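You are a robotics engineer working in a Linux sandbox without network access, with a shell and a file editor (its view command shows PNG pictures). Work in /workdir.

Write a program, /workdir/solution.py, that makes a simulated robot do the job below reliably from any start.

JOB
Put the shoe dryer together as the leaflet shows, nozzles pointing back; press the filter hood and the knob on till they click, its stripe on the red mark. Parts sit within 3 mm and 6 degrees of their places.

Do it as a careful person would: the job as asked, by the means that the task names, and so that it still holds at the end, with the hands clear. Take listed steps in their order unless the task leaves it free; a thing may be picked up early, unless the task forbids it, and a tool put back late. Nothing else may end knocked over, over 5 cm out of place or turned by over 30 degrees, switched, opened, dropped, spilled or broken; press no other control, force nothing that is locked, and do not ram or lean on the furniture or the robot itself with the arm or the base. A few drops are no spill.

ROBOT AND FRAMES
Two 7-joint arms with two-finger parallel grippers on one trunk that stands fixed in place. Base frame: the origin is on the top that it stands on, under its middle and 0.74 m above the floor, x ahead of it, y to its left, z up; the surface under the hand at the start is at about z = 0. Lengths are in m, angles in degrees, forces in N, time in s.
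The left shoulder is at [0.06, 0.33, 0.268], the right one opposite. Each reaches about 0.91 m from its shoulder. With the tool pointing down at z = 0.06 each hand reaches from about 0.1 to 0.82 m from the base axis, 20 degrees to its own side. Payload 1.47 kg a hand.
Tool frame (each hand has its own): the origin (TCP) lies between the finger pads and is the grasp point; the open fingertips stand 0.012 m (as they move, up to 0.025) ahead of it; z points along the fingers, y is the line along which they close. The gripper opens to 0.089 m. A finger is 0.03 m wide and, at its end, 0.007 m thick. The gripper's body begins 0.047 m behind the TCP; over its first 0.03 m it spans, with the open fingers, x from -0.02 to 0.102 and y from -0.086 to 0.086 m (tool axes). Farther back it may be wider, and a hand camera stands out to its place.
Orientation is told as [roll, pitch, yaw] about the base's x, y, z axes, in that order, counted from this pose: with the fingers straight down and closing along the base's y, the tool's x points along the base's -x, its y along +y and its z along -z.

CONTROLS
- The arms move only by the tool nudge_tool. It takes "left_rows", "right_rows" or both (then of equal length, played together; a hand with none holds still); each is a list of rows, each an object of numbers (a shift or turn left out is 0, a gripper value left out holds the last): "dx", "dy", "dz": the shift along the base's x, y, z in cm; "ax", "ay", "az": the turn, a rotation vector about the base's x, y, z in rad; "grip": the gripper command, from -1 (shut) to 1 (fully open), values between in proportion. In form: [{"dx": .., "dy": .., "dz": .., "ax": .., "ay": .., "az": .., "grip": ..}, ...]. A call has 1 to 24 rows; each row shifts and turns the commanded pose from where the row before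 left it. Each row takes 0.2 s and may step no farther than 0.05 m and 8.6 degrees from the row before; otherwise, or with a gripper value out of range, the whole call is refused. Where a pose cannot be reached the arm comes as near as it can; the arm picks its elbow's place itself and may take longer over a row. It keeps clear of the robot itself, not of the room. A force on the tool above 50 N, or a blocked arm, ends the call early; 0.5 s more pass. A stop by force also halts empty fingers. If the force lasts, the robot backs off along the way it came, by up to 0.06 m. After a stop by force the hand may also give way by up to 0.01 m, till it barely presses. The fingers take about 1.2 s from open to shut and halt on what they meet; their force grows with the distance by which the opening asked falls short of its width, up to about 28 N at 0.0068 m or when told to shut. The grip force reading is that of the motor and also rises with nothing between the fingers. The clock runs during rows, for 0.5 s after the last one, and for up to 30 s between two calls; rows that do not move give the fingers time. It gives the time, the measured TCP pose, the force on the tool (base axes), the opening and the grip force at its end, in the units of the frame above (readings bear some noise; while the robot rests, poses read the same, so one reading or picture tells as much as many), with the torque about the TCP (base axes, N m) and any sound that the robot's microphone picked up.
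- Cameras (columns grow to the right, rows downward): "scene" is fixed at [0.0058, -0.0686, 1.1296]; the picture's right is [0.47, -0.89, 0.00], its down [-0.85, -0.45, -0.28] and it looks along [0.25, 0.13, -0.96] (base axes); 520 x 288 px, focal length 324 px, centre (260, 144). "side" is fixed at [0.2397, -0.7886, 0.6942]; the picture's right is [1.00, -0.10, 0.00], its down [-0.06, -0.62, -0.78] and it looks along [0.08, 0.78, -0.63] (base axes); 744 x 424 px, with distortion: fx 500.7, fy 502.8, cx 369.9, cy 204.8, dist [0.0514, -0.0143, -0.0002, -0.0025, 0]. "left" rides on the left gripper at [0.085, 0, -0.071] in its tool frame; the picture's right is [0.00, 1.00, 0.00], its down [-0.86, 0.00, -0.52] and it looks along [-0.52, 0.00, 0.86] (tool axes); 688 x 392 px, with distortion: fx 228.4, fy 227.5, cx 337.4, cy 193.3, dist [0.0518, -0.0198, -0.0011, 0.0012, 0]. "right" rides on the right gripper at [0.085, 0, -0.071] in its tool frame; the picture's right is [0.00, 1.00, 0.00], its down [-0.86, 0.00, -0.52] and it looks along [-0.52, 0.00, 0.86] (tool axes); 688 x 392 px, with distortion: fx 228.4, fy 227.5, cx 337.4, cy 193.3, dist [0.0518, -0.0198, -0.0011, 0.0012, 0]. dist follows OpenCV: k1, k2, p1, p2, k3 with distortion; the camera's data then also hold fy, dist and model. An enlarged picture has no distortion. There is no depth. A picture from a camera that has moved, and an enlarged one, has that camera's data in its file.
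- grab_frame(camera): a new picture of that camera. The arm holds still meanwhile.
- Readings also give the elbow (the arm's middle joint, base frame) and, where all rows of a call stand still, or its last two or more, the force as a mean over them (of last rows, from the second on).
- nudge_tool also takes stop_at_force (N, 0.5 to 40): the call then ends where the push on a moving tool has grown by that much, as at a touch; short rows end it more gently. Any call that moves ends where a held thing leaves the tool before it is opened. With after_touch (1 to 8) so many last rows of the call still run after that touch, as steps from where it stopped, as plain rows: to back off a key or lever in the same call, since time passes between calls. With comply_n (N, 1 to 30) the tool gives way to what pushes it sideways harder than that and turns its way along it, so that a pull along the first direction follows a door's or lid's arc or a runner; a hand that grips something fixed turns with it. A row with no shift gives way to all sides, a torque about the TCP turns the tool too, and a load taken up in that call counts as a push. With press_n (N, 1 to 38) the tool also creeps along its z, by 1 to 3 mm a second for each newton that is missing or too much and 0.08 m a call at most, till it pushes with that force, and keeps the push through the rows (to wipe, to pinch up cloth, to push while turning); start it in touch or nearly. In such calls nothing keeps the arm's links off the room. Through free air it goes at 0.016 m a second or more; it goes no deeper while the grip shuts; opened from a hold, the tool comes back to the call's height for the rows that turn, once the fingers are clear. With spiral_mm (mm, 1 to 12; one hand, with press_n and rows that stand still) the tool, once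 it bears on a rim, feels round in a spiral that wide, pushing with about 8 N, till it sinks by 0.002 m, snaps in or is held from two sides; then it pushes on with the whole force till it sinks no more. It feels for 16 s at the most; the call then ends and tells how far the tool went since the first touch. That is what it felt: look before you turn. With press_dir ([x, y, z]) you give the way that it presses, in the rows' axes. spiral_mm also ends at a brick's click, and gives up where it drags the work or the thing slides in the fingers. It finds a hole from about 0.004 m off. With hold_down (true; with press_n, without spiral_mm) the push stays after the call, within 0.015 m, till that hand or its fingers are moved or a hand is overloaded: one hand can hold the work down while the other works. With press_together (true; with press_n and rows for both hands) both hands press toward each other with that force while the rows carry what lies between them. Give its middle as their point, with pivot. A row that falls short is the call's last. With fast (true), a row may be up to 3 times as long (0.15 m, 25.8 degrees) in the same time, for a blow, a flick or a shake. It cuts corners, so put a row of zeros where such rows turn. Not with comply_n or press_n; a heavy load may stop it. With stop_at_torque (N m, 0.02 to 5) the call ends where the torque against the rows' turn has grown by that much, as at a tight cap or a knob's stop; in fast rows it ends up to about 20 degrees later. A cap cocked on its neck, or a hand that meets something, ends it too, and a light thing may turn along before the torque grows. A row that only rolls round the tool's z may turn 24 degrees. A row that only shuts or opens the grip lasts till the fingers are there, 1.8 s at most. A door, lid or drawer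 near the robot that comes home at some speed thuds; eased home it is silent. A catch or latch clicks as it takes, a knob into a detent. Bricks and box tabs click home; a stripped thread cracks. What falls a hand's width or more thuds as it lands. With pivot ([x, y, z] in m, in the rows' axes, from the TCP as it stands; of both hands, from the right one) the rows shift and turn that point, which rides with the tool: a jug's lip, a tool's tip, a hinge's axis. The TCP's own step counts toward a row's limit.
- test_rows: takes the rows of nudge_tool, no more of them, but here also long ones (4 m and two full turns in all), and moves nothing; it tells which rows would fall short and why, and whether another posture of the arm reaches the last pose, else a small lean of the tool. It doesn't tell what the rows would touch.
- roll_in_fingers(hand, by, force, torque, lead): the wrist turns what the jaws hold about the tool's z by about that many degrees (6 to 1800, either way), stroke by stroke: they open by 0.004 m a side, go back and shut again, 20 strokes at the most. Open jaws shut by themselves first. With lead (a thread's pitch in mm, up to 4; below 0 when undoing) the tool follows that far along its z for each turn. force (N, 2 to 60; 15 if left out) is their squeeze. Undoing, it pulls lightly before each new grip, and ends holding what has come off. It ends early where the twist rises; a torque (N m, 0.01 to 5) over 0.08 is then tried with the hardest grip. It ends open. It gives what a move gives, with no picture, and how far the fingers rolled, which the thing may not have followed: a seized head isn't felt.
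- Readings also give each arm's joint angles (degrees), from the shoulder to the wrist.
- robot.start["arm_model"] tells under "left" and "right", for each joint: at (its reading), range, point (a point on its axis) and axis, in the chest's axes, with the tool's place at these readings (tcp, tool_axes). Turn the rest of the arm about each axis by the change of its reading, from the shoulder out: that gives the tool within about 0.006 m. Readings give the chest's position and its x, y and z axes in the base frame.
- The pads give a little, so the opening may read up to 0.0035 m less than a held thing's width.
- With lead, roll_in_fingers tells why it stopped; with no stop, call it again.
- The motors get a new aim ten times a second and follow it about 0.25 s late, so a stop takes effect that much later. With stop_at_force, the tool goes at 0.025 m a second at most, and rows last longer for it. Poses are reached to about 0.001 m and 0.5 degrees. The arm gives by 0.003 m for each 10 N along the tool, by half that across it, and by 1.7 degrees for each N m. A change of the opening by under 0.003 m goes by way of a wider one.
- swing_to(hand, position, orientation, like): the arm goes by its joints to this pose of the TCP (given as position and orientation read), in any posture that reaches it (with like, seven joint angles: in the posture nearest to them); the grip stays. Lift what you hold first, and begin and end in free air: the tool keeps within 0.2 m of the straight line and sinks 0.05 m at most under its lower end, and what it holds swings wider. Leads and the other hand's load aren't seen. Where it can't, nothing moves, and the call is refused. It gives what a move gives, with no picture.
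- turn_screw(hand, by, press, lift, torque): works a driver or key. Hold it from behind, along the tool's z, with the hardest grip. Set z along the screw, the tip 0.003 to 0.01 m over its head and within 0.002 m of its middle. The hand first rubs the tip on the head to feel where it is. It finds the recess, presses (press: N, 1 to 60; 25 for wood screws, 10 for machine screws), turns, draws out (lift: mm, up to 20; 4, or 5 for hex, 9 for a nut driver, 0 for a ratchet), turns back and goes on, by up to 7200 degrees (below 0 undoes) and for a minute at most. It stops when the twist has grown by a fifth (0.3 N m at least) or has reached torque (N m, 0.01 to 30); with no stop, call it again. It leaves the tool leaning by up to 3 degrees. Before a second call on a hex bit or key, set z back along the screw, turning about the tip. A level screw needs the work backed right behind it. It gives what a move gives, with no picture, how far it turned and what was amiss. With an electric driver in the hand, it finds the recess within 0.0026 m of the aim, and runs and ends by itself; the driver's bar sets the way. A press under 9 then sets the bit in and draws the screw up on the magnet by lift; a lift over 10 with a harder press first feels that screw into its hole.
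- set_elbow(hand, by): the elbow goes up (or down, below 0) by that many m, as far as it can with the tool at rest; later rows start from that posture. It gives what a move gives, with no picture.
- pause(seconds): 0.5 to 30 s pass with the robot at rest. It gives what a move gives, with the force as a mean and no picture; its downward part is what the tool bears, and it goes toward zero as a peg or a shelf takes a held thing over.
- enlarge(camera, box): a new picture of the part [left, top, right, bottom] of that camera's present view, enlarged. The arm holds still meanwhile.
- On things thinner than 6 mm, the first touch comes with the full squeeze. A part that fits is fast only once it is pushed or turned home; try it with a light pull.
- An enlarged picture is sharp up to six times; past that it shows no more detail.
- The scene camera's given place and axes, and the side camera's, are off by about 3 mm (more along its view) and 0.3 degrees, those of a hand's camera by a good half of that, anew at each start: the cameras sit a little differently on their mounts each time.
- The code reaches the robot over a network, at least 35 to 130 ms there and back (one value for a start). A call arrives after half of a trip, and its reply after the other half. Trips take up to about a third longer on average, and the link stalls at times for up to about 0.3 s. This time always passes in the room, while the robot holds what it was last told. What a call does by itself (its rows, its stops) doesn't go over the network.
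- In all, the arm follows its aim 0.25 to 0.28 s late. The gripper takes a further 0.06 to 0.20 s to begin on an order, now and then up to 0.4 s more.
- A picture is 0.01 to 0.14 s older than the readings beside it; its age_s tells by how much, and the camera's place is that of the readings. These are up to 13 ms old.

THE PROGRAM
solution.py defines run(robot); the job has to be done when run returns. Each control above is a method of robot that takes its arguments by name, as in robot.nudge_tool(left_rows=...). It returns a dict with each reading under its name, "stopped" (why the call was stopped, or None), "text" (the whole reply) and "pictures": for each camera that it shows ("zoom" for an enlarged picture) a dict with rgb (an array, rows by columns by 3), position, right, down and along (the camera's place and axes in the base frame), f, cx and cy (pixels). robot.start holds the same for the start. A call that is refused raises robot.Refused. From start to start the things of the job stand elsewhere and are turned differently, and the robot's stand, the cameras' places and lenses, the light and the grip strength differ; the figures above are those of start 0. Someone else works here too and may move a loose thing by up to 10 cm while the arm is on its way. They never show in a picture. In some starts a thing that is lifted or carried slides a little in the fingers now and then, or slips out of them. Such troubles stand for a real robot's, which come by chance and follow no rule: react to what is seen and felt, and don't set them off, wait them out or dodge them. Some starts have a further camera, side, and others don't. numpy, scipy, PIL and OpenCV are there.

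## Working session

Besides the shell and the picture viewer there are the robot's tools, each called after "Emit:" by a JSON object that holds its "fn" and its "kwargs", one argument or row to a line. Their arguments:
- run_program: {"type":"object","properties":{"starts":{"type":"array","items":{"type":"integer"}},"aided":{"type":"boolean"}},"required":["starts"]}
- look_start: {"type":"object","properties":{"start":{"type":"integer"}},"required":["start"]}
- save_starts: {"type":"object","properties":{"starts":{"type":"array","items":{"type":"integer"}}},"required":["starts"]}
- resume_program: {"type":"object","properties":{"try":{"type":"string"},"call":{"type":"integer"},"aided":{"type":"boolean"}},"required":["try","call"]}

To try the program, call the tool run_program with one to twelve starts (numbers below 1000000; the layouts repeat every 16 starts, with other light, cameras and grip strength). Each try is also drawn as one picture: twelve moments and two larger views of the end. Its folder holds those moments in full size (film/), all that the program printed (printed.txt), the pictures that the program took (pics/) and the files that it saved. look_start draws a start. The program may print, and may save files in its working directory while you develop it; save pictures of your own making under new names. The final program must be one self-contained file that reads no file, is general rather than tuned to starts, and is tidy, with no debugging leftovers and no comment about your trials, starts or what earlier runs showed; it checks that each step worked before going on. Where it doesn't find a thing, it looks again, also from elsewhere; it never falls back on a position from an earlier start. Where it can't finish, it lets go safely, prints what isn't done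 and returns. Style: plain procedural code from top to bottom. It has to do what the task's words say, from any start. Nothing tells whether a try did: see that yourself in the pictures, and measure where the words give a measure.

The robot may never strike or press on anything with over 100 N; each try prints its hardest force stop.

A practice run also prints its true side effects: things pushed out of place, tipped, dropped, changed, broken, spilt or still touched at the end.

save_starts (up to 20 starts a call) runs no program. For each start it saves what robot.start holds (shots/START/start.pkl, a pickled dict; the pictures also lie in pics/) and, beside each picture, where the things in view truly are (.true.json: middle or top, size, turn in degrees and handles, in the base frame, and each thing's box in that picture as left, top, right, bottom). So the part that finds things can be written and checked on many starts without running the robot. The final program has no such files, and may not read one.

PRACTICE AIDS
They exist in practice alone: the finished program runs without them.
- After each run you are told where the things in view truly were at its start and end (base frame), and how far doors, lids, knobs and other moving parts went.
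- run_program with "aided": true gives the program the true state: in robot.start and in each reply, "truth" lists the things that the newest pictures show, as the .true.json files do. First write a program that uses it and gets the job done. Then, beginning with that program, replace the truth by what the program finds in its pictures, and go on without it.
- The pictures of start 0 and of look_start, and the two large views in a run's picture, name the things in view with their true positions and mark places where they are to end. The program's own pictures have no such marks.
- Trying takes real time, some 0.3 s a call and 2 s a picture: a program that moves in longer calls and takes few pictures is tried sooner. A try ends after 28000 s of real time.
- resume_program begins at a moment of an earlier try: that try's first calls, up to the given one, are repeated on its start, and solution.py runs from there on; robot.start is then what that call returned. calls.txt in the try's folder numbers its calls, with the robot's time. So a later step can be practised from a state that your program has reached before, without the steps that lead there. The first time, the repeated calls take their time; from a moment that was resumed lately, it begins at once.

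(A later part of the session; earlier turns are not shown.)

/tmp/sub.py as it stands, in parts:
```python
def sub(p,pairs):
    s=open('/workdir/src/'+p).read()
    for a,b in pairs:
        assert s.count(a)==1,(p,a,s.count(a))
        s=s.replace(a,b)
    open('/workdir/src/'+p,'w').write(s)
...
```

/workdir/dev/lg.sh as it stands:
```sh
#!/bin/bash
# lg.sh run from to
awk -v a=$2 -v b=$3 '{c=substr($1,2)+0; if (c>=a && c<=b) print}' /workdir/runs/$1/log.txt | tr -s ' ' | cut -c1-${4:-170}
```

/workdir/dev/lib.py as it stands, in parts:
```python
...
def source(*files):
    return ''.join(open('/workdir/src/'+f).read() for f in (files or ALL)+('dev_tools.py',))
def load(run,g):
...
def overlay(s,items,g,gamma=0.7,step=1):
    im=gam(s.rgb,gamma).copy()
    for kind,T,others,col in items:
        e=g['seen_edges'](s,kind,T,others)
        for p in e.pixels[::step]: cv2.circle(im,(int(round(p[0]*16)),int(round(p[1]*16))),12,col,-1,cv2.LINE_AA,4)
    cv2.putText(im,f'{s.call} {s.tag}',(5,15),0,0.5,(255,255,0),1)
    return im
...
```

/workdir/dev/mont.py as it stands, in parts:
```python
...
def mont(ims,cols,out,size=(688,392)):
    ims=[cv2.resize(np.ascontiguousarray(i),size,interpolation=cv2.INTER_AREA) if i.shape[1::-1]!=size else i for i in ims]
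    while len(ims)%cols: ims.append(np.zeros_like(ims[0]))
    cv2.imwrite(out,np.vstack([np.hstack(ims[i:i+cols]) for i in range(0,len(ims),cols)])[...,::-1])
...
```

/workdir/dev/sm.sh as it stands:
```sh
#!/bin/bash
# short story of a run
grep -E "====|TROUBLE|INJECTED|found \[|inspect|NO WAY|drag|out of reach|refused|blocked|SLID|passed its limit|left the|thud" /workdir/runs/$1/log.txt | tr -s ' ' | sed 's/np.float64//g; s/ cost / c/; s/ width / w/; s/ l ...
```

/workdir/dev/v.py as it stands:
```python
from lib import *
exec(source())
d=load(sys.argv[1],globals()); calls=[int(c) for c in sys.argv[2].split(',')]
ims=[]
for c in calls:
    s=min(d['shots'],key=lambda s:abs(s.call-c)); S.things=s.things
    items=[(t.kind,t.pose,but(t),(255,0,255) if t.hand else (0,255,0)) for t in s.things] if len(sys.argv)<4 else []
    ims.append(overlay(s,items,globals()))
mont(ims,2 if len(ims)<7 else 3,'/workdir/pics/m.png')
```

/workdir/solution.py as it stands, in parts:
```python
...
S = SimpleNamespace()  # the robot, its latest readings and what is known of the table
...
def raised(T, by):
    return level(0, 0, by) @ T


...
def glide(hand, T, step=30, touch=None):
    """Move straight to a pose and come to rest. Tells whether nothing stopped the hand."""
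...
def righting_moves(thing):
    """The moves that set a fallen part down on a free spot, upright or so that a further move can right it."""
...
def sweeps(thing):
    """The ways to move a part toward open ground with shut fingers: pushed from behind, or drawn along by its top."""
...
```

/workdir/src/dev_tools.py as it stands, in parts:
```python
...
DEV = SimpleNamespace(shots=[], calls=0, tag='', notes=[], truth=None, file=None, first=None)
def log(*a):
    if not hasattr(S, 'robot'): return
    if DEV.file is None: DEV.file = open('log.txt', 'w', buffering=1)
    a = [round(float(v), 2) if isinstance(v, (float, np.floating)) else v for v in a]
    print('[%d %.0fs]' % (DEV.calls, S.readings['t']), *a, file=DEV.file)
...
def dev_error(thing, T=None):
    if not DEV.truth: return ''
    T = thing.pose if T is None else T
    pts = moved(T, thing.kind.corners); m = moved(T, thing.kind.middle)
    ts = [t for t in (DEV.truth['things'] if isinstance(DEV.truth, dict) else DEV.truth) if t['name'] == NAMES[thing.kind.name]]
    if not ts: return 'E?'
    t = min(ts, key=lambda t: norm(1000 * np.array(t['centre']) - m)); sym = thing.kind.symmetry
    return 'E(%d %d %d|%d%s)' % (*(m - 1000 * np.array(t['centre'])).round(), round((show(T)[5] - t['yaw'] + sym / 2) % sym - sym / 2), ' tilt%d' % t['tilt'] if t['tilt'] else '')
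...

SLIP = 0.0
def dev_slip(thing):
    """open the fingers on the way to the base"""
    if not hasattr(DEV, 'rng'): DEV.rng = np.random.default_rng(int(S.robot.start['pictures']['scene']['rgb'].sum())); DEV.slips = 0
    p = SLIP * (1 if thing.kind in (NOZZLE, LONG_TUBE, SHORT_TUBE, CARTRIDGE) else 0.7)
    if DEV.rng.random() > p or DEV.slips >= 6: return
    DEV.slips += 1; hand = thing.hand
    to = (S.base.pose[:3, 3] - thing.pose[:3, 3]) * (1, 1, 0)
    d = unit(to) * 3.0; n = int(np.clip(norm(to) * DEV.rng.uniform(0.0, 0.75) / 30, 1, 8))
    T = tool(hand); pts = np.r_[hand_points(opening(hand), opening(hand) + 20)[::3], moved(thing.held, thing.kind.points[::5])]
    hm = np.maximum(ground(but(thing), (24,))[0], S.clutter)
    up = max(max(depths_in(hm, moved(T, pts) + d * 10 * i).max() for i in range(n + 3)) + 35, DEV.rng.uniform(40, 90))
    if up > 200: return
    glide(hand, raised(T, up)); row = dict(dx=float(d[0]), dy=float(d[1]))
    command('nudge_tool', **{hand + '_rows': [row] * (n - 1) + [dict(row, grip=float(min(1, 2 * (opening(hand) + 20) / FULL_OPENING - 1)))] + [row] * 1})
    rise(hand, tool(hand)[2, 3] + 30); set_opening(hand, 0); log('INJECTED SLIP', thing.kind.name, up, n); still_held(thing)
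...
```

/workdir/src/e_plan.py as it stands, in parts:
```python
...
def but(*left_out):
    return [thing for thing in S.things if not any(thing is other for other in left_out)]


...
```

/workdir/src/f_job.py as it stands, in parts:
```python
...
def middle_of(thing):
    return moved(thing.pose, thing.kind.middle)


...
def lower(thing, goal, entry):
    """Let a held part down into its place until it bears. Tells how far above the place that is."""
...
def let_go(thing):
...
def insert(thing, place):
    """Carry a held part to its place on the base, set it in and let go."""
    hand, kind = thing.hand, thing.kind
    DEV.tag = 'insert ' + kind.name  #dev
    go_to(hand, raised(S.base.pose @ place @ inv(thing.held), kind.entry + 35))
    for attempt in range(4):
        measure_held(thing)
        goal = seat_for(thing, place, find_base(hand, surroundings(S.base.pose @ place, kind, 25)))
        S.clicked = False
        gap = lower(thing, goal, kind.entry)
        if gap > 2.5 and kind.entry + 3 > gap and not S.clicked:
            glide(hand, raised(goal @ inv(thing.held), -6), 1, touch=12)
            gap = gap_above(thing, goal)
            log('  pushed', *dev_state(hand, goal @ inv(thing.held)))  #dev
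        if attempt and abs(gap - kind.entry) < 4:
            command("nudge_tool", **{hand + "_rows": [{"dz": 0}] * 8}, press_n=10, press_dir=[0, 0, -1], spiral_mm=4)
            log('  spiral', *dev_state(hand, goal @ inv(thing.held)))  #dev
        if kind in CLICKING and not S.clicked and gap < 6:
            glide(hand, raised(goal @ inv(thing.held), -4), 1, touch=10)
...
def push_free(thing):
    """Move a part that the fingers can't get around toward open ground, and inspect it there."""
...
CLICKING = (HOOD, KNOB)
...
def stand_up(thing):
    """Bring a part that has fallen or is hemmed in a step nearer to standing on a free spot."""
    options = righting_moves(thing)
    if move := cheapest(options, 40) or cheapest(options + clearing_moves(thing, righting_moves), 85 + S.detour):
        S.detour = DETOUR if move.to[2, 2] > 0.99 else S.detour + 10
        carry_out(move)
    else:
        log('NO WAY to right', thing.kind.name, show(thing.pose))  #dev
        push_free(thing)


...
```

View /workdir/runs/028_start47/film.png

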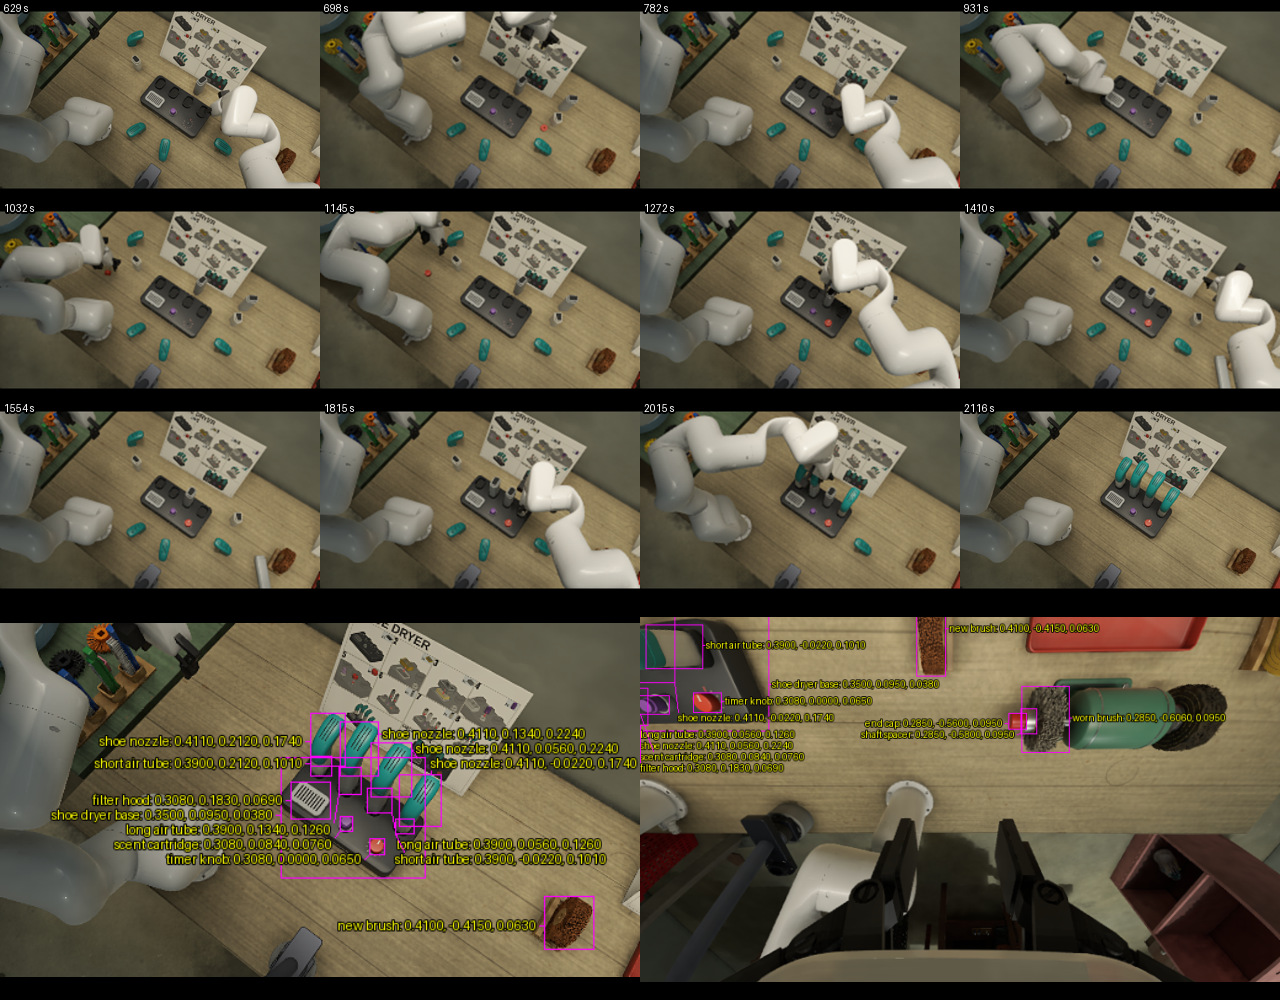

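```bash
cd /workdir; grep -E "====|lowered|pushed|clicked|seat|heard" runs/022_start41/log.txt | tr -s ' ' | sed -n '4,20p' | cut -c1-150; sed -n '/^def carry_out/,/^def advance/p' src/f_job.py | head -5
```

```text
[113 204s] seat [-0. 0. 0.1] [-0. -0. 0.2] False
[119 208s] ==== filter hood left cost 6.63 lean 0 width 53 final True [262.5 255.6] 
[142 256s] nudge_tool heard: snap | stopped in row 10 (left hand): touch
[142 256s] lowered off [ 0.2 -0.6 0.2] F [-0.1, 0.8, -0.4] [0.0, -0.08, 0.0] 52.7
[143 256s] seat [ 0.2 -0.6 0.2] [ 0. -0. 0.3] True
[152 272s] ==== cartridge right cost 1.12 lean 0 width 25 final True [ 388.5 -222.6] 
[174 310s] lowered off [ 0.5 0. -0.1] F [-0.3, 1.1, 0.9] [-0.02, -0.01, 0.01] 25.3
[175 310s] seat [ 0.5 0. -0.1] [-0. 0. 0.1] False
[181 314s] ==== knob right cost 2.41 lean 10 width 32 final True [ 194.6 -205. ] 
[204 364s] nudge_tool heard: snap | stopped in row 5 (right hand): touch
[204 364s] lowered off [0.2 0.5 0. ] F [0.8, 2.1, -2.0] [-0.03, -0.02, -0.04] 32.2
[205 364s] seat [0.1 0.5 0. ] [-0. -0. -0.3] True
[214 379s] ==== long tube left cost 0.34 lean 0 width 48 final True [485.8 181.2] 
[235 416s] lowered off [ 0.2 -0.5 0.2] F [-0.6, 0.4, 1.0] [-0.04, -0.02, -0.02] 48.1
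[236 416s] seat [-0.2 -0.3 0.2] [0.1 0.2 0. ] False
[244 429s] ==== long tube right cost 0.12 lean 0 width 34 final True [ 320.3 -159.3] 
[265 464s] lowered off [-0.4 0.5 0.1] F [0.5, -0.2, 0.4] [-0.01, 0.05, -0.01] 33.8
def carry_out(move):
    thing = move.thing
    log('====', thing.kind.name, move.hand, 'cost', move.cost, 'lean', move.grasp.lean, 'width', move.grasp.width, 'final', move.final, thing.pose[:2, 3], '' if move.final else show(move.to))  #dev
    if not pick(move):
        return
```

```bash
cd /workdir/dev; cat > /tmp/e.py <<'E'
from sub import *
sub('f_job.py',[("""        S.clicked = False
        gap = lower(""","""        S.clicked = False
        if dev_noclick(thing, place, goal): return  #dev
        gap = lower("""),
("""    options = righting_moves(thing)
""","""    if dev_push(thing): return  #dev
    options = righting_moves(thing)
""")])
sub('dev_tools.py',[("SLIP = 0.0\n","""SLIP, NOCLICK, PUSH = 0.0, False, False
def dev_noclick(thing, place, goal):
    if not NOCLICK or thing.kind not in CLICKING: return False
    T = goal @ inv(thing.held); glide(thing.hand, raised(T, thing.kind.entry + 8), touch=6); glide(thing.hand, raised(T, 4), 2, touch=3)
    thing.place, thing.pose = place, goal; let_go(thing); thing.clicked = S.clicked; log('NOCLICK', S.clicked, dev_error(thing)); return True
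def dev_push(thing):
    if not PUSH or getattr(DEV, 'pushed', 0) >= getattr(DEV, 'slips', 0): return False
    DEV.pushed = DEV.slips
    if not sweeps(thing): log('no sweep'); return False
    log('FORCED PUSH', thing.kind.name, middle_of(thing)); push_free(thing); return True
"""),("DEV.slips >= 6","DEV.slips >= 3")])
E
PYTHONPATH=. python /tmp/e.py; cd ..; ./b.sh; echo "SLIP, NOCLICK, PUSH, LIMIT = 0.3, True, True, 1500" >> solution.py; sed -i 's/|drag|/|drag|sweep|FORCED|NOCLICK|top press|/' dev/sm.sh
```

```text
ok 0.36
```

Emit:
{"fn": "run_program", "kwargs": {
  "starts": [24,26,28,29],
  "aided": true
}}

```text
start 24: the program ran to its end; ended at 2901 s after 1503 calls; force stops 0; side effects: dryer nozzle is still touched; picture: runs/029_start24/film.png
truly, at the start (base frame, m): shoe dryer base middle [0.358, 0.001, 0.038], turned -92.0 degrees; short air tube middle [0.488, 0.066, 0.045], turned 59.0 degrees; shoe nozzle middle [0.437, 0.361, 0.043], turned 82.0 degrees; long air tube middle [0.498, 0.246, 0.07], turned 128.0 degrees; shoe nozzle middle [0.294, 0.318, 0.043], turned 119.0 degrees; long air tube middle [0.083, -0.038, 0.07], turned -176.0 degrees; shoe nozzle middle [0.172, -0.003, 0.043], turned -101.0 degrees; short air tube middle [0.226, -0.24, 0.045], turned 89.0 degrees; shoe nozzle middle [0.32, -0.268, 0.043], turned 22.0 degrees; air filter middle [0.167, 0.184, 0.01], turned -3.0 degrees; scent cartridge middle [0.224, -0.065, 0.02], turned 8.0 degrees; filter hood middle [0.209, 0.427, 0.013], turned -131.0 degrees; timer knob middle [0.499, -0.151, 0.009], turned -25.0 degrees; leaflet middle [0.642, 0.009, 0.133], turned -91.0 degrees
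truly, at the end (base frame, m): shoe dryer base middle [0.358, 0.001, 0.038], turned -92.0 degrees; short air tube middle [0.401, 0.117, 0.101], turned 88.0 degrees; shoe nozzle middle [0.437, 0.361, 0.043], turned 82.0 degrees; long air tube middle [0.399, 0.039, 0.126], turned -92.0 degrees; shoe nozzle middle [0.433, 0.262, 0.043], turned -45.0 degrees; long air tube middle [0.397, -0.039, 0.126], turned -92.0 degrees; shoe nozzle middle [0.478, -0.333, 0.044], turned 72.0 degrees; short air tube middle [0.394, -0.117, 0.101], turned -92.0 degrees; shoe nozzle middle [0.285, -0.216, 0.043], turned -45.0 degrees; air filter middle [0.318, 0.091, 0.066], turned 88.0 degrees; scent cartridge middle [0.316, -0.01, 0.076], turned 114.0 degrees; filter hood middle [0.318, 0.09, 0.069], turned -91.0 degrees; timer knob middle [0.313, -0.093, 0.065], turned -94.0 degrees; new brush middle [0.41, -0.515, 0.063], turned 0.0 degrees; wheel cradle middle [0.41, -0.515, 0.013], turned -90.0 degrees; worn brush middle [0.285, -0.706, 0.095], turned -90.0 degrees
Trouble: the filter is not where it was seen
Trouble: the filter slipped from the fingers
Trouble: the long tube slipped from the fingers
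Trouble: there is no way to the long tube
Trouble: no loose long tube is to be seen
Trouble: the short tube slipped from the fingers
Trouble: the nozzle slipped from the fingers
Trouble: the right hand didn't get to where it should
stopped by the dev limit

start 26: the program ran to its end; ended at 2504 s after 1327 calls; force stops 0; side effects: none; picture: runs/029_start26/film.png
truly, at the start (base frame, m): shoe dryer base middle [0.335, -0.006, 0.038], turned -79.0 degrees; short air tube middle [0.176, 0.405, 0.045], turned -133.0 degrees; shoe nozzle middle [0.158, 0.207, 0.043], turned -88.0 degrees; long air tube middle [0.489, 0.108, 0.07], turned 22.0 degrees; shoe nozzle middle [0.291, 0.268, 0.043], turned -98.0 degrees; long air tube middle [0.524, -0.246, 0.07], turned -65.0 degrees; shoe nozzle middle [0.097, -0.201, 0.043], turned 158.0 degrees; short air tube middle [0.426, -0.228, 0.045], turned 87.0 degrees; shoe nozzle middle [0.311, -0.321, 0.043], turned -118.0 degrees; air filter middle [0.136, -0.073, 0.01], turned -73.0 degrees; scent cartridge middle [0.138, 0.017, 0.02], turned -158.0 degrees; filter hood middle [0.544, 0.346, 0.013], turned -98.0 degrees; timer knob middle [0.465, -0.377, 0.009], turned 82.0 degrees; leaflet middle [0.63, 0.037, 0.133], turned -90.0 degrees; new brush middle [0.41, -0.515, 0.063], turned 0.0 degrees; wheel cradle middle [0.41, -0.515, 0.013], turned -90.0 degrees
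truly, at the end (base frame, m): shoe dryer base middle [0.335, -0.006, 0.038], turned -79.0 degrees; short air tube middle [0.352, 0.116, 0.101], turned -79.0 degrees; shoe nozzle middle [0.372, 0.12, 0.174], turned -79.0 degrees; long air tube middle [0.367, 0.039, 0.126], turned -79.0 degrees; shoe nozzle middle [0.388, 0.043, 0.224], turned -79.0 degrees; long air tube middle [0.381, -0.037, 0.126], turned 100.0 degrees; shoe nozzle middle [0.416, -0.11, 0.174], turned -80.0 degrees; short air tube middle [0.396, -0.114, 0.101], turned 101.0 degrees; shoe nozzle middle [0.402, -0.034, 0.224], turned -80.0 degrees; air filter middle [0.277, 0.072, 0.066], turned 101.0 degrees; scent cartridge middle [0.296, -0.026, 0.076], turned 139.0 degrees; filter hood middle [0.278, 0.073, 0.069], turned -79.0 degrees; timer knob middle [0.311, -0.107, 0.065], turned -79.0 degrees; new brush middle [0.41, -0.515, 0.063], turned 0.0 degrees; end cap middle [0.285, -0.66, 0.095], turned 90.0 degrees; shaft spacer middle [0.285, -0.68, 0.095], turned 90.0 degrees
Trouble: the filter hood slipped from the fingers
Trouble: the filter hood slipped from the fingers
Trouble: the long tube slipped from the fingers
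Trouble: the long tube didn't follow the fingers

start 28: the program ran to its end; ended at 1857 s after 987 calls; force stops 0; side effects: none; picture: runs/029_start28/film.png
truly, at the start (base frame, m): shoe dryer base middle [0.343, 0.108, 0.038], turned -15.0 degrees; short air tube middle [0.463, 0.503, 0.045], turned -28.0 degrees; shoe nozzle middle [0.349, 0.329, 0.043], turned -8.0 degrees; long air tube middle [0.261, 0.397, 0.07], turned 3.0 degrees; shoe nozzle middle [0.205, 0.309, 0.043], turned -91.0 degrees; long air tube middle [0.477, -0.202, 0.07], turned 18.0 degrees; shoe nozzle middle [0.367, -0.125, 0.043], turned -16.0 degrees; short air tube middle [0.174, -0.178, 0.045], turned -108.0 degrees; shoe nozzle middle [0.316, -0.283, 0.043], turned 168.0 degrees; air filter middle [0.455, 0.309, 0.01], turned -27.0 degrees; scent cartridge middle [0.109, 0.049, 0.02], turned 5.0 degrees; filter hood middle [0.092, 0.505, 0.013], turned 67.0 degrees; timer knob middle [0.576, -0.137, 0.009], turned 2.0 degrees; leaflet middle [0.637, 0.109, 0.133], turned -92.0 degrees; new brush middle [0.41, -0.415, 0.063], turned 0.0 degrees
truly, at the end (base frame, m): shoe dryer base middle [0.343, 0.108, 0.038], turned -15.0 degrees; short air tube middle [0.242, 0.178, 0.101], turned -15.0 degrees; shoe nozzle middle [0.473, 0.135, 0.174], turned -15.0 degrees; long air tube middle [0.392, 0.136, 0.126], turned -16.0 degrees; shoe nozzle middle [0.247, 0.198, 0.174], turned -15.0 degrees; long air tube middle [0.316, 0.157, 0.126], turned -16.0 degrees; shoe nozzle middle [0.397, 0.155, 0.224], turned -16.0 degrees; short air tube middle [0.467, 0.115, 0.101], turned 165.0 degrees; shoe nozzle middle [0.322, 0.177, 0.224], turned -16.0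 degrees; air filter middle [0.248, 0.091, 0.066], turned 165.0 degrees; scent cartridge middle [0.344, 0.064, 0.076], turned -66.0 degrees; filter hood middle [0.247, 0.091, 0.069], turned -16.0 degrees; timer knob middle [0.424, 0.042, 0.065], turned -14.0 degrees; end cap middle [0.285, -0.56, 0.095], turned 90.0 degrees; shaft spacer middle [0.285, -0.58, 0.095], turned 90.0 degrees; worn brush middle [0.285, -0.606, 0.095], turned -90.0 degrees
Trouble: the cartridge slipped from the fingers
Trouble: the cartridge slipped from the fingers
Trouble: the short tube slipped from the fingers

start 29: the program ran to its end; ended at 2752 s after 1503 calls; force stops 0; side effects: none; picture: runs/029_start29/film.png
truly, at the start (base frame, m): shoe dryer base middle [0.279, -0.035, 0.038], turned -177.0 degrees; short air tube middle [0.534, 0.314, 0.045], turned -10.0 degrees; shoe nozzle middle [0.385, 0.259, 0.043], turned 179.0 degrees; long air tube middle [0.263, 0.417, 0.07], turned 58.0 degrees; shoe nozzle middle [0.136, 0.126, 0.043], turned 136.0 degrees; long air tube middle [0.176, -0.286, 0.07], turned -36.0 degrees; shoe nozzle middle [0.355, -0.224, 0.043], turned 94.0 degrees; short air tube middle [0.466, -0.279, 0.045], turned 127.0 degrees; shoe nozzle middle [0.283, -0.345, 0.043], turned 30.0 degrees; air filter middle [0.271, 0.204, 0.01], turned -102.0 degrees; scent cartridge middle [0.354, -0.387, 0.02], turned 88.0 degrees; filter hood middle [0.379, 0.417, 0.013], turned -5.0 degrees; timer knob middle [0.125, -0.205, 0.009], turned -100.0 degrees; leaflet middle [0.625, -0.115, 0.133], turned -86.0 degrees
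truly, at the end (base frame, m): shoe dryer base middle [0.279, -0.035, 0.038], turned -177.0 degrees; short air tube middle [0.398, -0.068, 0.101], turned 3.0 degrees; shoe nozzle middle [0.244, -0.097, 0.224], turned -177.0 degrees; long air tube middle [0.32, -0.073, 0.126], turned -176.0 degrees; shoe nozzle middle [0.165, -0.101, 0.174], turned -177.0 degrees; long air tube middle [0.242, -0.077, 0.126], turned 3.0 degrees; shoe nozzle middle [0.322, -0.093, 0.224], turned -176.0 degrees; short air tube middle [0.164, -0.081, 0.101], turned -177.0 degrees; shoe nozzle middle [0.399, -0.089, 0.174], turned -178.0 degrees; air filter middle [0.365, 0.012, 0.066], turned 3.0 degrees; scent cartridge middle [0.265, 0.007, 0.076], turned -104.0 degrees; filter hood middle [0.365, 0.012, 0.069], turned 3.0 degrees; timer knob middle [0.182, 0.002, 0.065], turned -178.0 degrees; new brush middle [0.41, -0.515, 0.063], turned 0.0 degrees; end cap middle [0.285, -0.66, 0.095], turned 90.0 degrees; shaft spacer middle [0.285, -0.68, 0.095], turned 90.0 degrees
Trouble: the short tube slipped from the fingers
Trouble: the short tube slipped from the fingers
Trouble: the short tube slipped from the fingers
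Trouble: the nozzle is not where it was seen
Trouble: the way to the nozzle is blocked
Trouble: the way to the nozzle is blocked
Trouble: the nozzle slipped from the fingers
stopped by the dev limit
```

```bash
cd /workdir; dev/sm.sh 029_start24 0 9999 128 | grep -v "inspect .* 3 0\.[6-9]"
```

```text
[90 168s] ==== filter left c3.22 l20 w40 [165.7 184.5] 
[95 185s] TROUBLE the filter is not where it was seen
[165 302s] found [ 78.2 189.1 0. 0. 0. -7.3] E(0 0 0|1)
[167 302s] out of reach left 7.57 -20 [321.1 89.8 90. ]
[168 302s] ==== filter left c7.66 l-20 w70 [ 78.2 189.1] 
[184 347s] nudge_tool heard: thud
[186 351s] INJECTED SLIP filter 94.95 1
[186 351s] TROUBLE the filter slipped from the fingers
[257 476s] found [ 90. 181. 0. 0. 0. 173.3] E(0 0 0|0)
[259 476s] ==== filter left c5.4 l-20 w70 [ 90. 181.] 
[289 539s] ==== filter hood left c8.83 l10 w53 [209.4 426.5] 
[312 595s] NOCLICK False E(0 0 -2|0)
[320 612s] top press 20 True off [ 0.7 -0.6 0.2] F [-0.4, 0.9, 2.1] [0.01, 0.04, 0.01] 0.0
[326 617s] ==== cartridge left c0.2 l0 w25 [223.6 -64.8] 
[359 673s] ==== knob right c0.51 l0 w32 [ 498.6 -150.7] 
[383 715s] NOCLICK False E(0 -1 -1|3)
[391 731s] top press 20 True off [-0.6 0.7 0.4] F [-0.2, 0.0, 0.3] [-0.03, -0.04, -0.01] 0.0
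[397 735s] ==== long tube right c6.49 l10 w34 [ 82.7 -38. ] 
[410 761s] nudge_tool stopped in row 3 (right hand): the held thing left the tool; the commanded pose is now the measured one
[414 776s] TROUBLE the long tube slipped from the fingers
[482 900s] inspect long tube [319. 49.4 78.4] 3 0.45 [(0.45, 89), (0.22, 87), (0.17, 92), (0.17, 7), (0.17, 7)]
[482 900s] found [308.2 163.2 16.7 62. -89.3 28.6] E(-189 -152 -53|81)
[482 900s] no sweep
[482 900s] NO WAY to right long tube [308.2 163.2 16.7 62. -89.3 28.6]
[482 900s] TROUBLE there is no way to the long tube
[559 1061s] inspect long tube [308.9 93.8 17.1] 3 0.33 [(0.33, 106), (0.27, 94), (0.18, 79), (0.14, 3), (0.14, 3)]
[582 1108s] inspect long tube [114.1 -44.9 61.3] 3 0.2 [(0.2, 104), (0.16, 77), (0.15, 89), (0.14, 91), (0.13, 92)]
[603 1144s] inspect long tube [ 89.1 -38.8 16.3] 3 0.17 [(0.17, 93), (0.16, 87), (0.14, 92), (0.12, 95), (0.11, 90)]
[622 1175s] inspect long tube [319. 49.8 78.2] 3 0.27 [(0.27, 90), (0.22, 89), (0.18, 7), (0.18, 7), (0.17, 82)]
[675 1277s] inspect long tube [335.7 688.6 76.6] 3 0.27 [(0.27, 0), (0.27, 0), (0.27, 179), (0.27, 179), (0.1, 94)]
[699 1318s] inspect long tube [572.8 153.9 19.3] 3 0.3 [(0.3, 90), (0.22, 88), (0.18, 90), (0.15, 86), (0.15, 88)]
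[717 1349s] inspect long tube [ 554.4 -680.9 22.3] 3 0.24 [(0.24, 89), (0.21, 81), (0.19, 94), (0.13, 81), (0.11, 72)]
[722 1357s] inspect long tube [ 650.4 -635.5 18.6] 1 0.4 [(0.37, 92), (0.32, 84), (0.24, 89), (0.13, 89), (0.05, 157)]
[726 1366s] ==== long tube left c0.06 l0 w34 [497.7 246. ] 
[754 1408s] TROUBLE no loose long tube is to be seen
[812 1519s] swing refused sag 0 dev 50 [ 51. -24. 7. 145. 14. 66. 51.] [ 31. -97. 43. 166. 49. 96. 162.]
[816 1530s] nudge_tool right hand out of reach, approached as far as the arm can: row 3 (row 3: the arm would meet the robot's b
[824 1544s] inspect long tube [107.6 -41.8 34. ] 2 0.73 [(0.73, 89), (0.44, 82), (0.37, 93), (0.27, 92), (0.2, 93)]
[824 1544s] found [185.7 -69.4 15.8 18.8 -89.4 -39. ] E(0 -1 -1|-19 tilt90)
[824 1544s] NO WAY to right long tube [185.7 -69.4 15.8 18.8 -89.4 -39. ]
[828 1568s] sweep 25.86 True right [ -31.1 -115.9 0. ] [116.8 -48.7 60.5 180. 15. 30. ]
[857 1625s] found [ 156. -182.4 17.7 -119.5 -89.7 98.5] E(0 0 0|-61 tilt90)
[859 1625s] ==== long tube right c14.13 l(180, -60, 4, 0, 20) w48 VIA [ 156. -182.4] [ 474. -332. 0. 0. 0. 90.]
[877 1684s] held 0.6 0.67 0.59 SLID [-0.8 -0. 0.8 -0. -0.4 0. ] 47.9 E(0 0 1|0)
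[901 1723s] found [ 473.6 -330.7 0. 0. 0. 88.4] E(0 0 -1|-2)
[903 1723s] ==== long tube right c0.28 l0 w34 [ 473.6 -330.7] 
[932 1771s] ==== short tube right c2.97 l-10 w48 [ 226.1 -239.9] 
[948 1803s] held 0.29 0.67 0.61 SLID [-0.2 -0. 4.5 -0. -0.1 0. ] 48.1 E(0 1 0|0)
[961 1818s] ==== short tube right c13.7 l0 w34 VIA [487.7 65.7] [ 474. -332. 0. 0. 0. 0.]
[988 1880s] ==== short tube right c0.65 l0 w48 [ 474. -332.] 
[1002 1906s] nudge_tool heard: thud
[1004 1910s] INJECTED SLIP short tube 89.08 1
[1004 1910s] TROUBLE the short tube slipped from the fingers
[1074 2043s] found [ 471.3 -340.1 24.3 90. -0.1 -0.8] E(0 -1 0|0 tilt90)
[1074 2043s] FORCED PUSH short tube [ 470.6 -384.5 24.3]
[1076 2043s] sweep 2.02 True right [ 0. 40. 0.] [ 470.8 -377.8 71.8 180. 0. 30. ]
[1106 2124s] found [ 472.5 -303.5 24.2 90.1 -0.4 -0.5] E(0 0 0|-1 tilt90)
[1108 2124s] ==== short tube right c45.77 l(270, -60, 0, -4, 30) w34 VIA [ 472.5 -303.5] [ 476. -322. 0. 0. 0. 0.]
[1128 2171s] held 0.56 0.63 0.51 SLID [-0.6 -0. -0.6 -0. -0.1 0. ] 34.2 E(0 0 0|0)
[1152 2209s] found [ 476.2 -321.2 0. 0. 0. 0.5] E(0 0 -1|-1)
[1154 2209s] ==== short tube right c0.66 l0 w48 [ 476.2 -321.2] 
[1190 2276s] ==== nozzle left c1.67 l0 w40 [151.9 1.3] 
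[1203 2299s] nudge_tool heard: thud
[1205 2303s] INJECTED SLIP nozzle 105.3 2
[1205 2303s] TROUBLE the nozzle slipped from the fingers
[1277 2438s] inspect nozzle [214.4 114. 20.1] 3 0.57 [(0.57, 88), (0.25, 134), (0.22, 92), (0.21, 129), (0.19, 55)]
[1277 2438s] found [168.3 116.7 18.7 44.2 87.4 15.2] E(0 0 1|-31 tilt89)
[1277 2438s] FORCED PUSH nozzle [215.2 114.3 20.7]
[1279 2438s] sweep 10.87 False left [-45. 77.9 0. ] [237.4 63.3 34.8 180. -15. 30. ]
[1309 2523s] found [135.5 202.5 18.7 81.9 86.8 39.3] E(0 0 0|7 tilt89)
[1311 2523s] ==== nozzle left c49.68 l0 w40 VIA [310.4 328. ] [418. 248. 0. 0. 0. -45.]
[1339 2587s] ==== nozzle right c45.79 l(180, 60, 11, 0, 13) w53.0 VIA [135.5 202.5] [316.4 278. 0. 0. 0. 30. ]
[1352 2612s] swing refused sag 11 dev 12 [ 65. 0. 6. 121. 35. 48. 92.] [ 69. 9. 14. 109. -20. 50. 111.]
[1358 2628s] nudge_tool right hand out of reach, approached as far as the arm can: row 7 (row 7: the arm would meet the other ar
[1358 2628s] TROUBLE the right hand didn't get to where it should
[1393 2690s] found [ 434. -351.1 19.1 83.7 86.7 81.4] E(0 0 1|8 tilt89)
[1461 2820s] found [ 434. -351.1 18.8 73.5 87.1 71.1] E(0 0 0|-2 tilt89)
[1463 2820s] ==== nozzle right c20.16 l0 w40 VIA [ 328. -286.6] [ 270. -230. 0. 0. 0. -45.]
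[1488 2874s] ==== nozzle right c10.24 l(180, 60, 8, 0, 16) w53.0 VIA [ 434. -351.1] [ 426. -297.6 0. 0. 0. 120. ]
```

```bash
cd /workdir; for s in 26 28 29; do echo "## $s"; dev/sm.sh 029_start$s 0 9999 112 | grep -v "inspect .* 3 0\.[6-9]\|heard: thud\|==== .* l-\?[0-9]* w[0-9]* \[\|NOCLICK\|top press 20 True\|INJECTED\|SLID\|found.*E(-\?[01] -\?[01] -\?[01]|"; done; cd dev; python v.py 029_start24 563,564,572,573,581,582 x
```

```text
## 26
[170 315s] TROUBLE the filter hood slipped from the fingers
[242 454s] inspect filter hood [455.1 126.8 28. ] 3 0.58 [(0.42, 90), (0.4, 92), (0.18, 94), (0.17, 86), (0.06, 
[242 454s] no sweep
[247 475s] ==== filter hood right c108.15 l(270, -120, 15, -8, 17) w83 VIA [445.1 134. ] [436. 349.6 26.5 90. 0.
[262 502s] swing refused sag 19 dev 24 [ 63. 25. -4. 85. -29. 72. -80.] [ 52. 51. 11. 50. 9. 54. 144.]
[304 568s] ==== nozzle left c52.69 l10 w40 VIA [271. 269.9] [276. 212. 0. 0. 0. -90.]
[329 623s] ==== filter hood left c42.19 l(90, 60, 8, 4, 23) w83 VIA [437.4 348.9] [414. 336. 0. 0. 0. -60.]
[395 773s] TROUBLE the filter hood slipped from the fingers
[469 902s] ==== nozzle left c14.33 l10 w40 VIA [275.1 210.6] [546. 394. 0. 0. 0. -45.]
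[621 1199s] TROUBLE the long tube slipped from the fingers
[696 1338s] inspect long tube [502.9 -6. 20.4] 3 0.43 [(0.43, 89), (0.31, 91), (0.25, 90), (0.22, 90), (0.21, 88
[720 1379s] inspect long tube [336. 675.8 77.7] 3 0.31 [(0.31, 0), (0.31, 0), (0.29, 178), (0.29, 178), (0.11, 1
[738 1406s] inspect long tube [ 558. -679. 19.2] 3 0.19 [(0.19, 178), (0.19, 178), (0.17, 1), (0.17, 1), (0.17, 
[757 1438s] inspect long tube [291.2 32.9 77. ] 3 0.35 [(0.35, 89), (0.33, 87), (0.21, 96), (0.2, 81), (0.17, 16
[810 1544s] inspect long tube [559.4 178.7 8.7] 3 0.28 [(0.28, 89), (0.27, 91), (0.18, 8), (0.18, 8), (0.18, 88)
[831 1584s] inspect long tube [ 595.4 -631. 20. ] 3 0.25 [(0.25, 100), (0.23, 100), (0.22, 79), (0.21, 97), (0.2
[863 1634s] inspect long tube [503.2 -52.7 22.6] 3 0.49 [(0.49, 89), (0.39, 92), (0.27, 88), (0.24, 90), (0.22, 
[863 1634s] FORCED PUSH long tube [503.4 -6. 22.8]
[865 1634s] sweep 57.36 True left [-51.8 193.2 0. ] [508. -6.1 74. 180. 15. 180. ]
[896 1728s] inspect long tube [455.9 167.5 22.8] 3 -0.03 []
[896 1728s] TROUBLE the long tube didn't follow the fingers
[974 1872s] NO WAY to right long tube [ 504.7 95.5 16.7 -92.4 -88.6 -176.9]
[978 1905s] sweep 68.34 True right [-51.8 193.2 0. ] [514.2 32. 60.5 180. 15. 180. ]
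[1016 1971s] ==== long tube left c10.4 l(0, 60, 4, 0, 20) w48 VIA [453. 287.3] [390. 284. 0. 0. 0. 30.]
## 28
[185 341s] TROUBLE the cartridge slipped from the fingers
[253 459s] swing refused sag 0 dev 112 [-19. -40. -5. 119. -4. 101. -24.] [ 32. -100. 50. 168. 56. 96. 162.]
[256 468s] nudge_tool left hand out of reach, approached as far as the arm can: row 3 (row 3: the arm would meet
[256 468s] inspect cartridge [105.7 35.4 8. ] 2 0.69 [(0.69, 94), (0.58, 83), (0.4, 23), (0.4, 23), (0.27, 154)]
[256 468s] FORCED PUSH cartridge [107.3 36.9 12.9]
[258 468s] sweep 12.34 False left [-65. 112.6 0. ] [137.4 -1.4 35.6 180. -35. 150. ]
[289 568s] NO WAY to right cartridge [120.7 52.1 13. 90.8 23.9 -65.1]
[291 568s] sweep 12.28 False left [ 65. -112.6 0. ] [ 90.4 77.9 34.5 165. 0. -60. ]
[328 665s] ==== cartridge left c22.96 l(87, 60, 8, 0, 12) w25.0 VIA [179.5 -51.2] [ 458. 388. 0. 0. 0. -177.3]
[341 689s] nudge_tool stopped in row 7 (left hand): the held thing left the tool; the commanded pose is now the 
[345 707s] TROUBLE the cartridge slipped from the fingers
[424 841s] ==== cartridge right c17.07 l(276, -30, 8, 4, 14) w25.0 VIA [182.5 -49.3] [250. -64. 0. 0. 0. 83.2]
[657 1259s] TROUBLE the short tube slipped from the fingers
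[727 1386s] FORCED PUSH short tube [401.3 273.6 16.7]
[729 1386s] sweep 9.45 True left [ 46.6 173.9 0. ] [402.1 278.5 57.5 180. 0. 150. ]
[761 1471s] ==== short tube left c11.34 l(0, 60, 4, 0, 20) w48 VIA [443. 491.6] [470. 452. 0. 0. 0. -90.]
[775 1504s] swing refused sag 16 dev 18 [ -8. -4. 5. 138. -37. 55. -62.] [ 45. 10. -34. 133. -58. 69. 138.]
## 29
[330 552s] TROUBLE the short tube slipped from the fingers
[401 672s] FORCED PUSH short tube [ 463.8 -199.1 23.7]
[403 672s] sweep 31.31 True right [ -41.4 -154.5 0. ] [ 457.4 -203.2 72.1 -180. 0. -120. ]
[437 755s] ==== short tube left c24.52 l(270, -60, 8, 0, 22) w34 VIA [ 387.7 -377.9] [536. 244. 0. 0. 0. 150.]
[504 870s] TROUBLE the short tube slipped from the fingers
[579 1006s] FORCED PUSH short tube [582.8 261.1 16.8]
[581 1006s] sweep 2.0 True left [-40. 0. 0.] [ 580.7 254.3 57.6 -180. 0. -150. ]
[613 1095s] ==== short tube left c39.81 l(0, 60, 4, 0, 20) w48 VIA [516.9 226.4] [536. 244. 0. 0. 0. 90.]
[632 1139s] TROUBLE the short tube slipped from the fingers
[703 1266s] inspect short tube [589.6 199.3 16.6] 3 0.58 [(0.58, 90), (0.43, 84), (0.42, 95), (0.3, 90), (0.14, 
[705 1266s] ==== short tube left c53.15 l(180, -90, 0, 0, 17) w48 VIA [549.1 218.7] [ 513.8 205.6 17. -120. -90.
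[753 1354s] ==== short tube left c9.75 l(180, -60, 4, 0, 20) w48 VIA [514.2 205. ] [536. 242. 0. 0. 0. 90.]
[835 1506s] TROUBLE the nozzle is not where it was seen
[908 1638s] ==== nozzle left c54.33 l(0, 90, 0, 0, 17) w53.0 VIA [229.6 150.1] [ 227. 133.9 21.4 -120. -90. 0. ]
[956 1727s] ==== nozzle left c16.1 l(180, -45, 15, -8, 45) w53.0 VIA [228.3 134.7] [ 255.6 178. 0. 0. 0. -150. ]
[966 1758s] blocked [13.4 25. 32.1] [-0.3 -0.1 -0.2]
[967 1759s] TROUBLE the way to the nozzle is blocked
[1039 1889s] ==== nozzle left c17.78 l(180, -30, 15, 8, 43) w53.0 VIA [228.1 134.3] [ 253.6 178. 0. 0. 0. -150. 
[1047 1925s] blocked [15.6 30.3 23.7] [-0.4 -0.1 -0.3]
[1048 1926s] TROUBLE the way to the nozzle is blocked
[1120 2052s] ==== nozzle left c18.26 l(0, 45, 15, -8, 9) w53.0 VIA [228.9 133.9] [ 255.6 180. 0. 0. 0. -150. ]
[1134 2085s] swing refused sag 53 dev 89 [ 6. -42. -1. 161. 42. 81. 52.] [ 75. -43. 8. 161. -37. 81. 123.]
[1185 2194s] TROUBLE the nozzle slipped from the fingers
[1257 2328s] inspect nozzle [ 108.3 -204.5 19.8] 3 0.52 [(0.52, 88), (0.26, 86), (0.19, 95), (0.17, 134), (0.16,
[1261 2343s] out of reach right 69.3 (0, -105, 4, 8, 17) [ 69.4 -186.7 31.7]
[1263 2343s] ==== nozzle right c69.31 l(0, -105, 4, 4, 17) w53.0 VIA [ 66.8 -185.3] [ 343.1 -232.9 21.4 30. 90. 
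[1264 2345s] swing refused sag 0 dev 99 [-19. -40. -5. 119. -3. 101. -24.] [ 33. -87. 40. 154. 25. 107. -84.]
[1310 2432s] ==== nozzle right c10.47 l(180, 60, 8, 0, 16) w53.0 VIA [ 342.5 -231.4] [ 408. -227.6 0. 0. 0. 120.
```

View /workdir/pics/m.png

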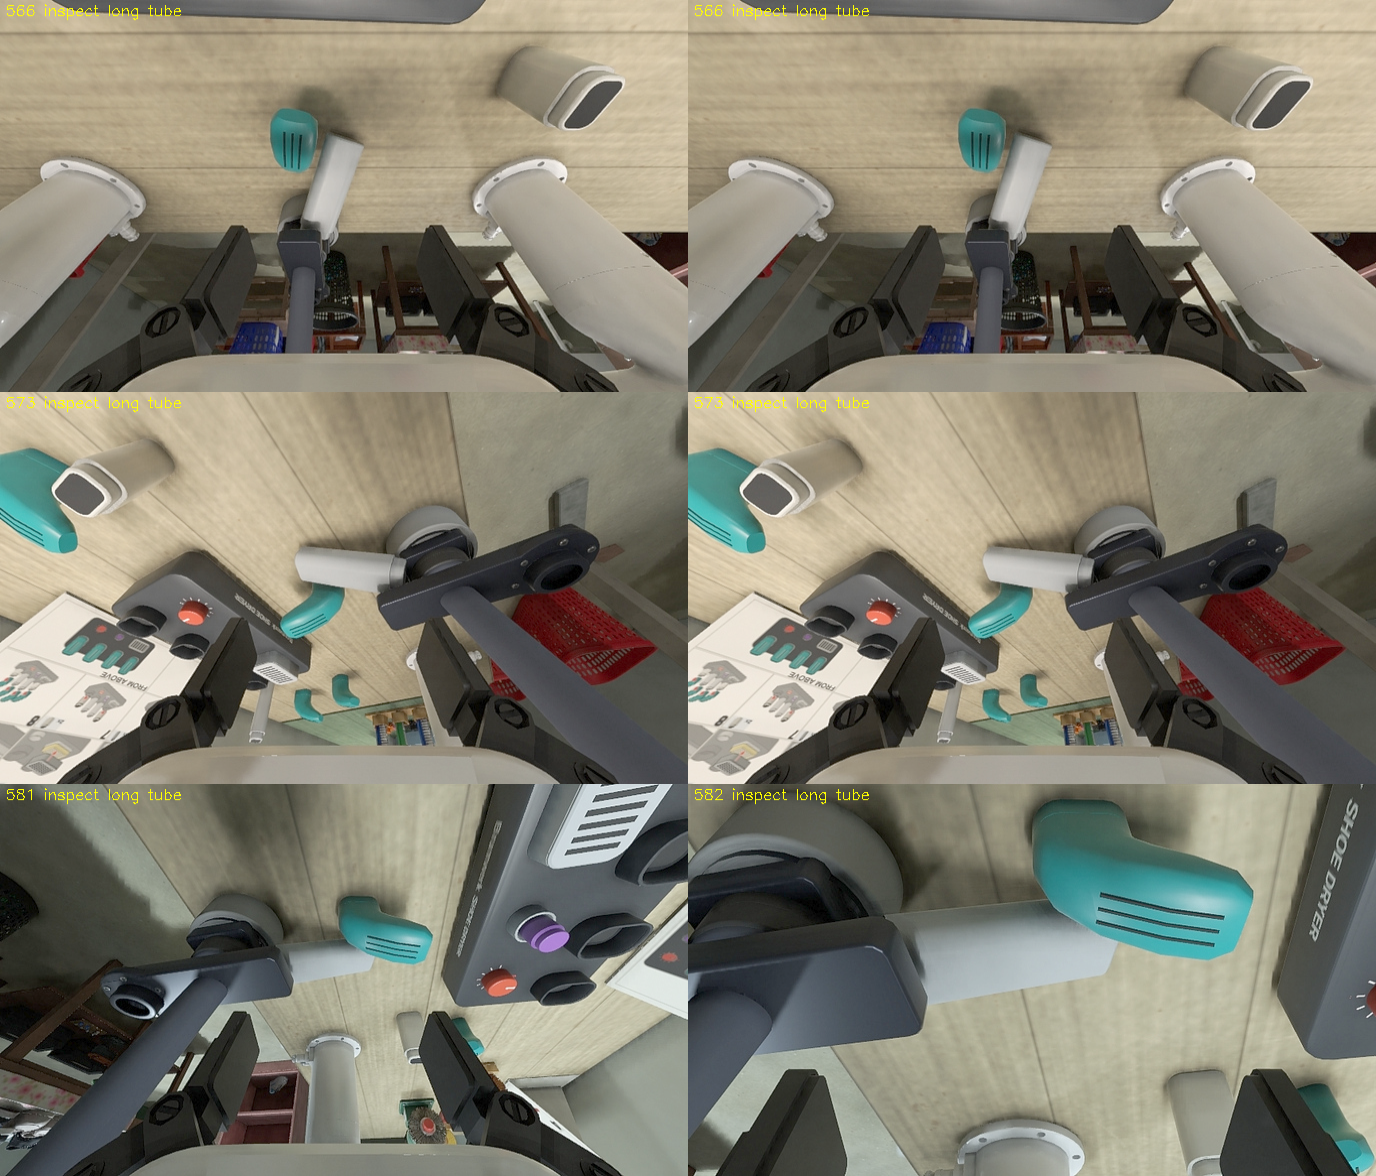

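```bash
cd /workdir; dev/lg.sh 029_start29 956 967 210 | tail -6; dev/lg.sh 029_start29 1046 1048 210; dev/lg.sh 029_start29 826 835 150 | tail -3; cd dev; cat > t_v.py <<'E'
from lib import *
exec(source())
ims=[]
for run,c in (('029_start26',688),('029_start26',696),('029_start29',962),('029_start29',835)):
    d=load(run,globals()); s=min(d['shots'],key=lambda s:abs(s.call-c)); S.things=s.things
    ims.append(overlay(s,[(t.kind,t.pose,but(t),(255,0,255)) for t in s.things if run.endswith('29')],globals()))
mont(ims,2,'/workdir/pics/m.png',(516,294))
E
python t_v.py
```

```text
[956 1727s] ==== nozzle left cost 16.1 lean (180, -45, 15, -8, 45) width 53.0 final False [228.3 134.7] [ 255.6 178. 0. 0. 0. -150. ]
[957 1738s] travel left h 213 stops 2 hit 0 [ 6. -35. -8. 157. 35. 82. -132.]
[964 1755s] look -0.19 [0.2 0.4] 0.85 188 roomy True E(0 0 1|6 tilt89)
[966 1758s] nudge_tool stopped in row 3 (left hand): touch
[966 1758s] blocked [13.4 25. 32.1] [-0.3 -0.1 -0.2]
[967 1759s] TROUBLE the way to the nozzle is blocked
[1047 1925s] nudge_tool stopped in row 2 (left hand): touch
[1047 1925s] blocked [15.6 30.3 23.7] [-0.4 -0.1 -0.3]
[1048 1926s] TROUBLE the way to the nozzle is blocked
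[830 1495s] travel left h 204 stops 1 hit 0 [ 51. -58. 12. 163. 11. 75. 102.]
[835 1506s] look -166.94 [-28.9 -42. ] 0.02 412 roomy True E(-73 6 22|-36 tilt89)
[835 1506s] TROUBLE the nozzle is not where it was seen
```

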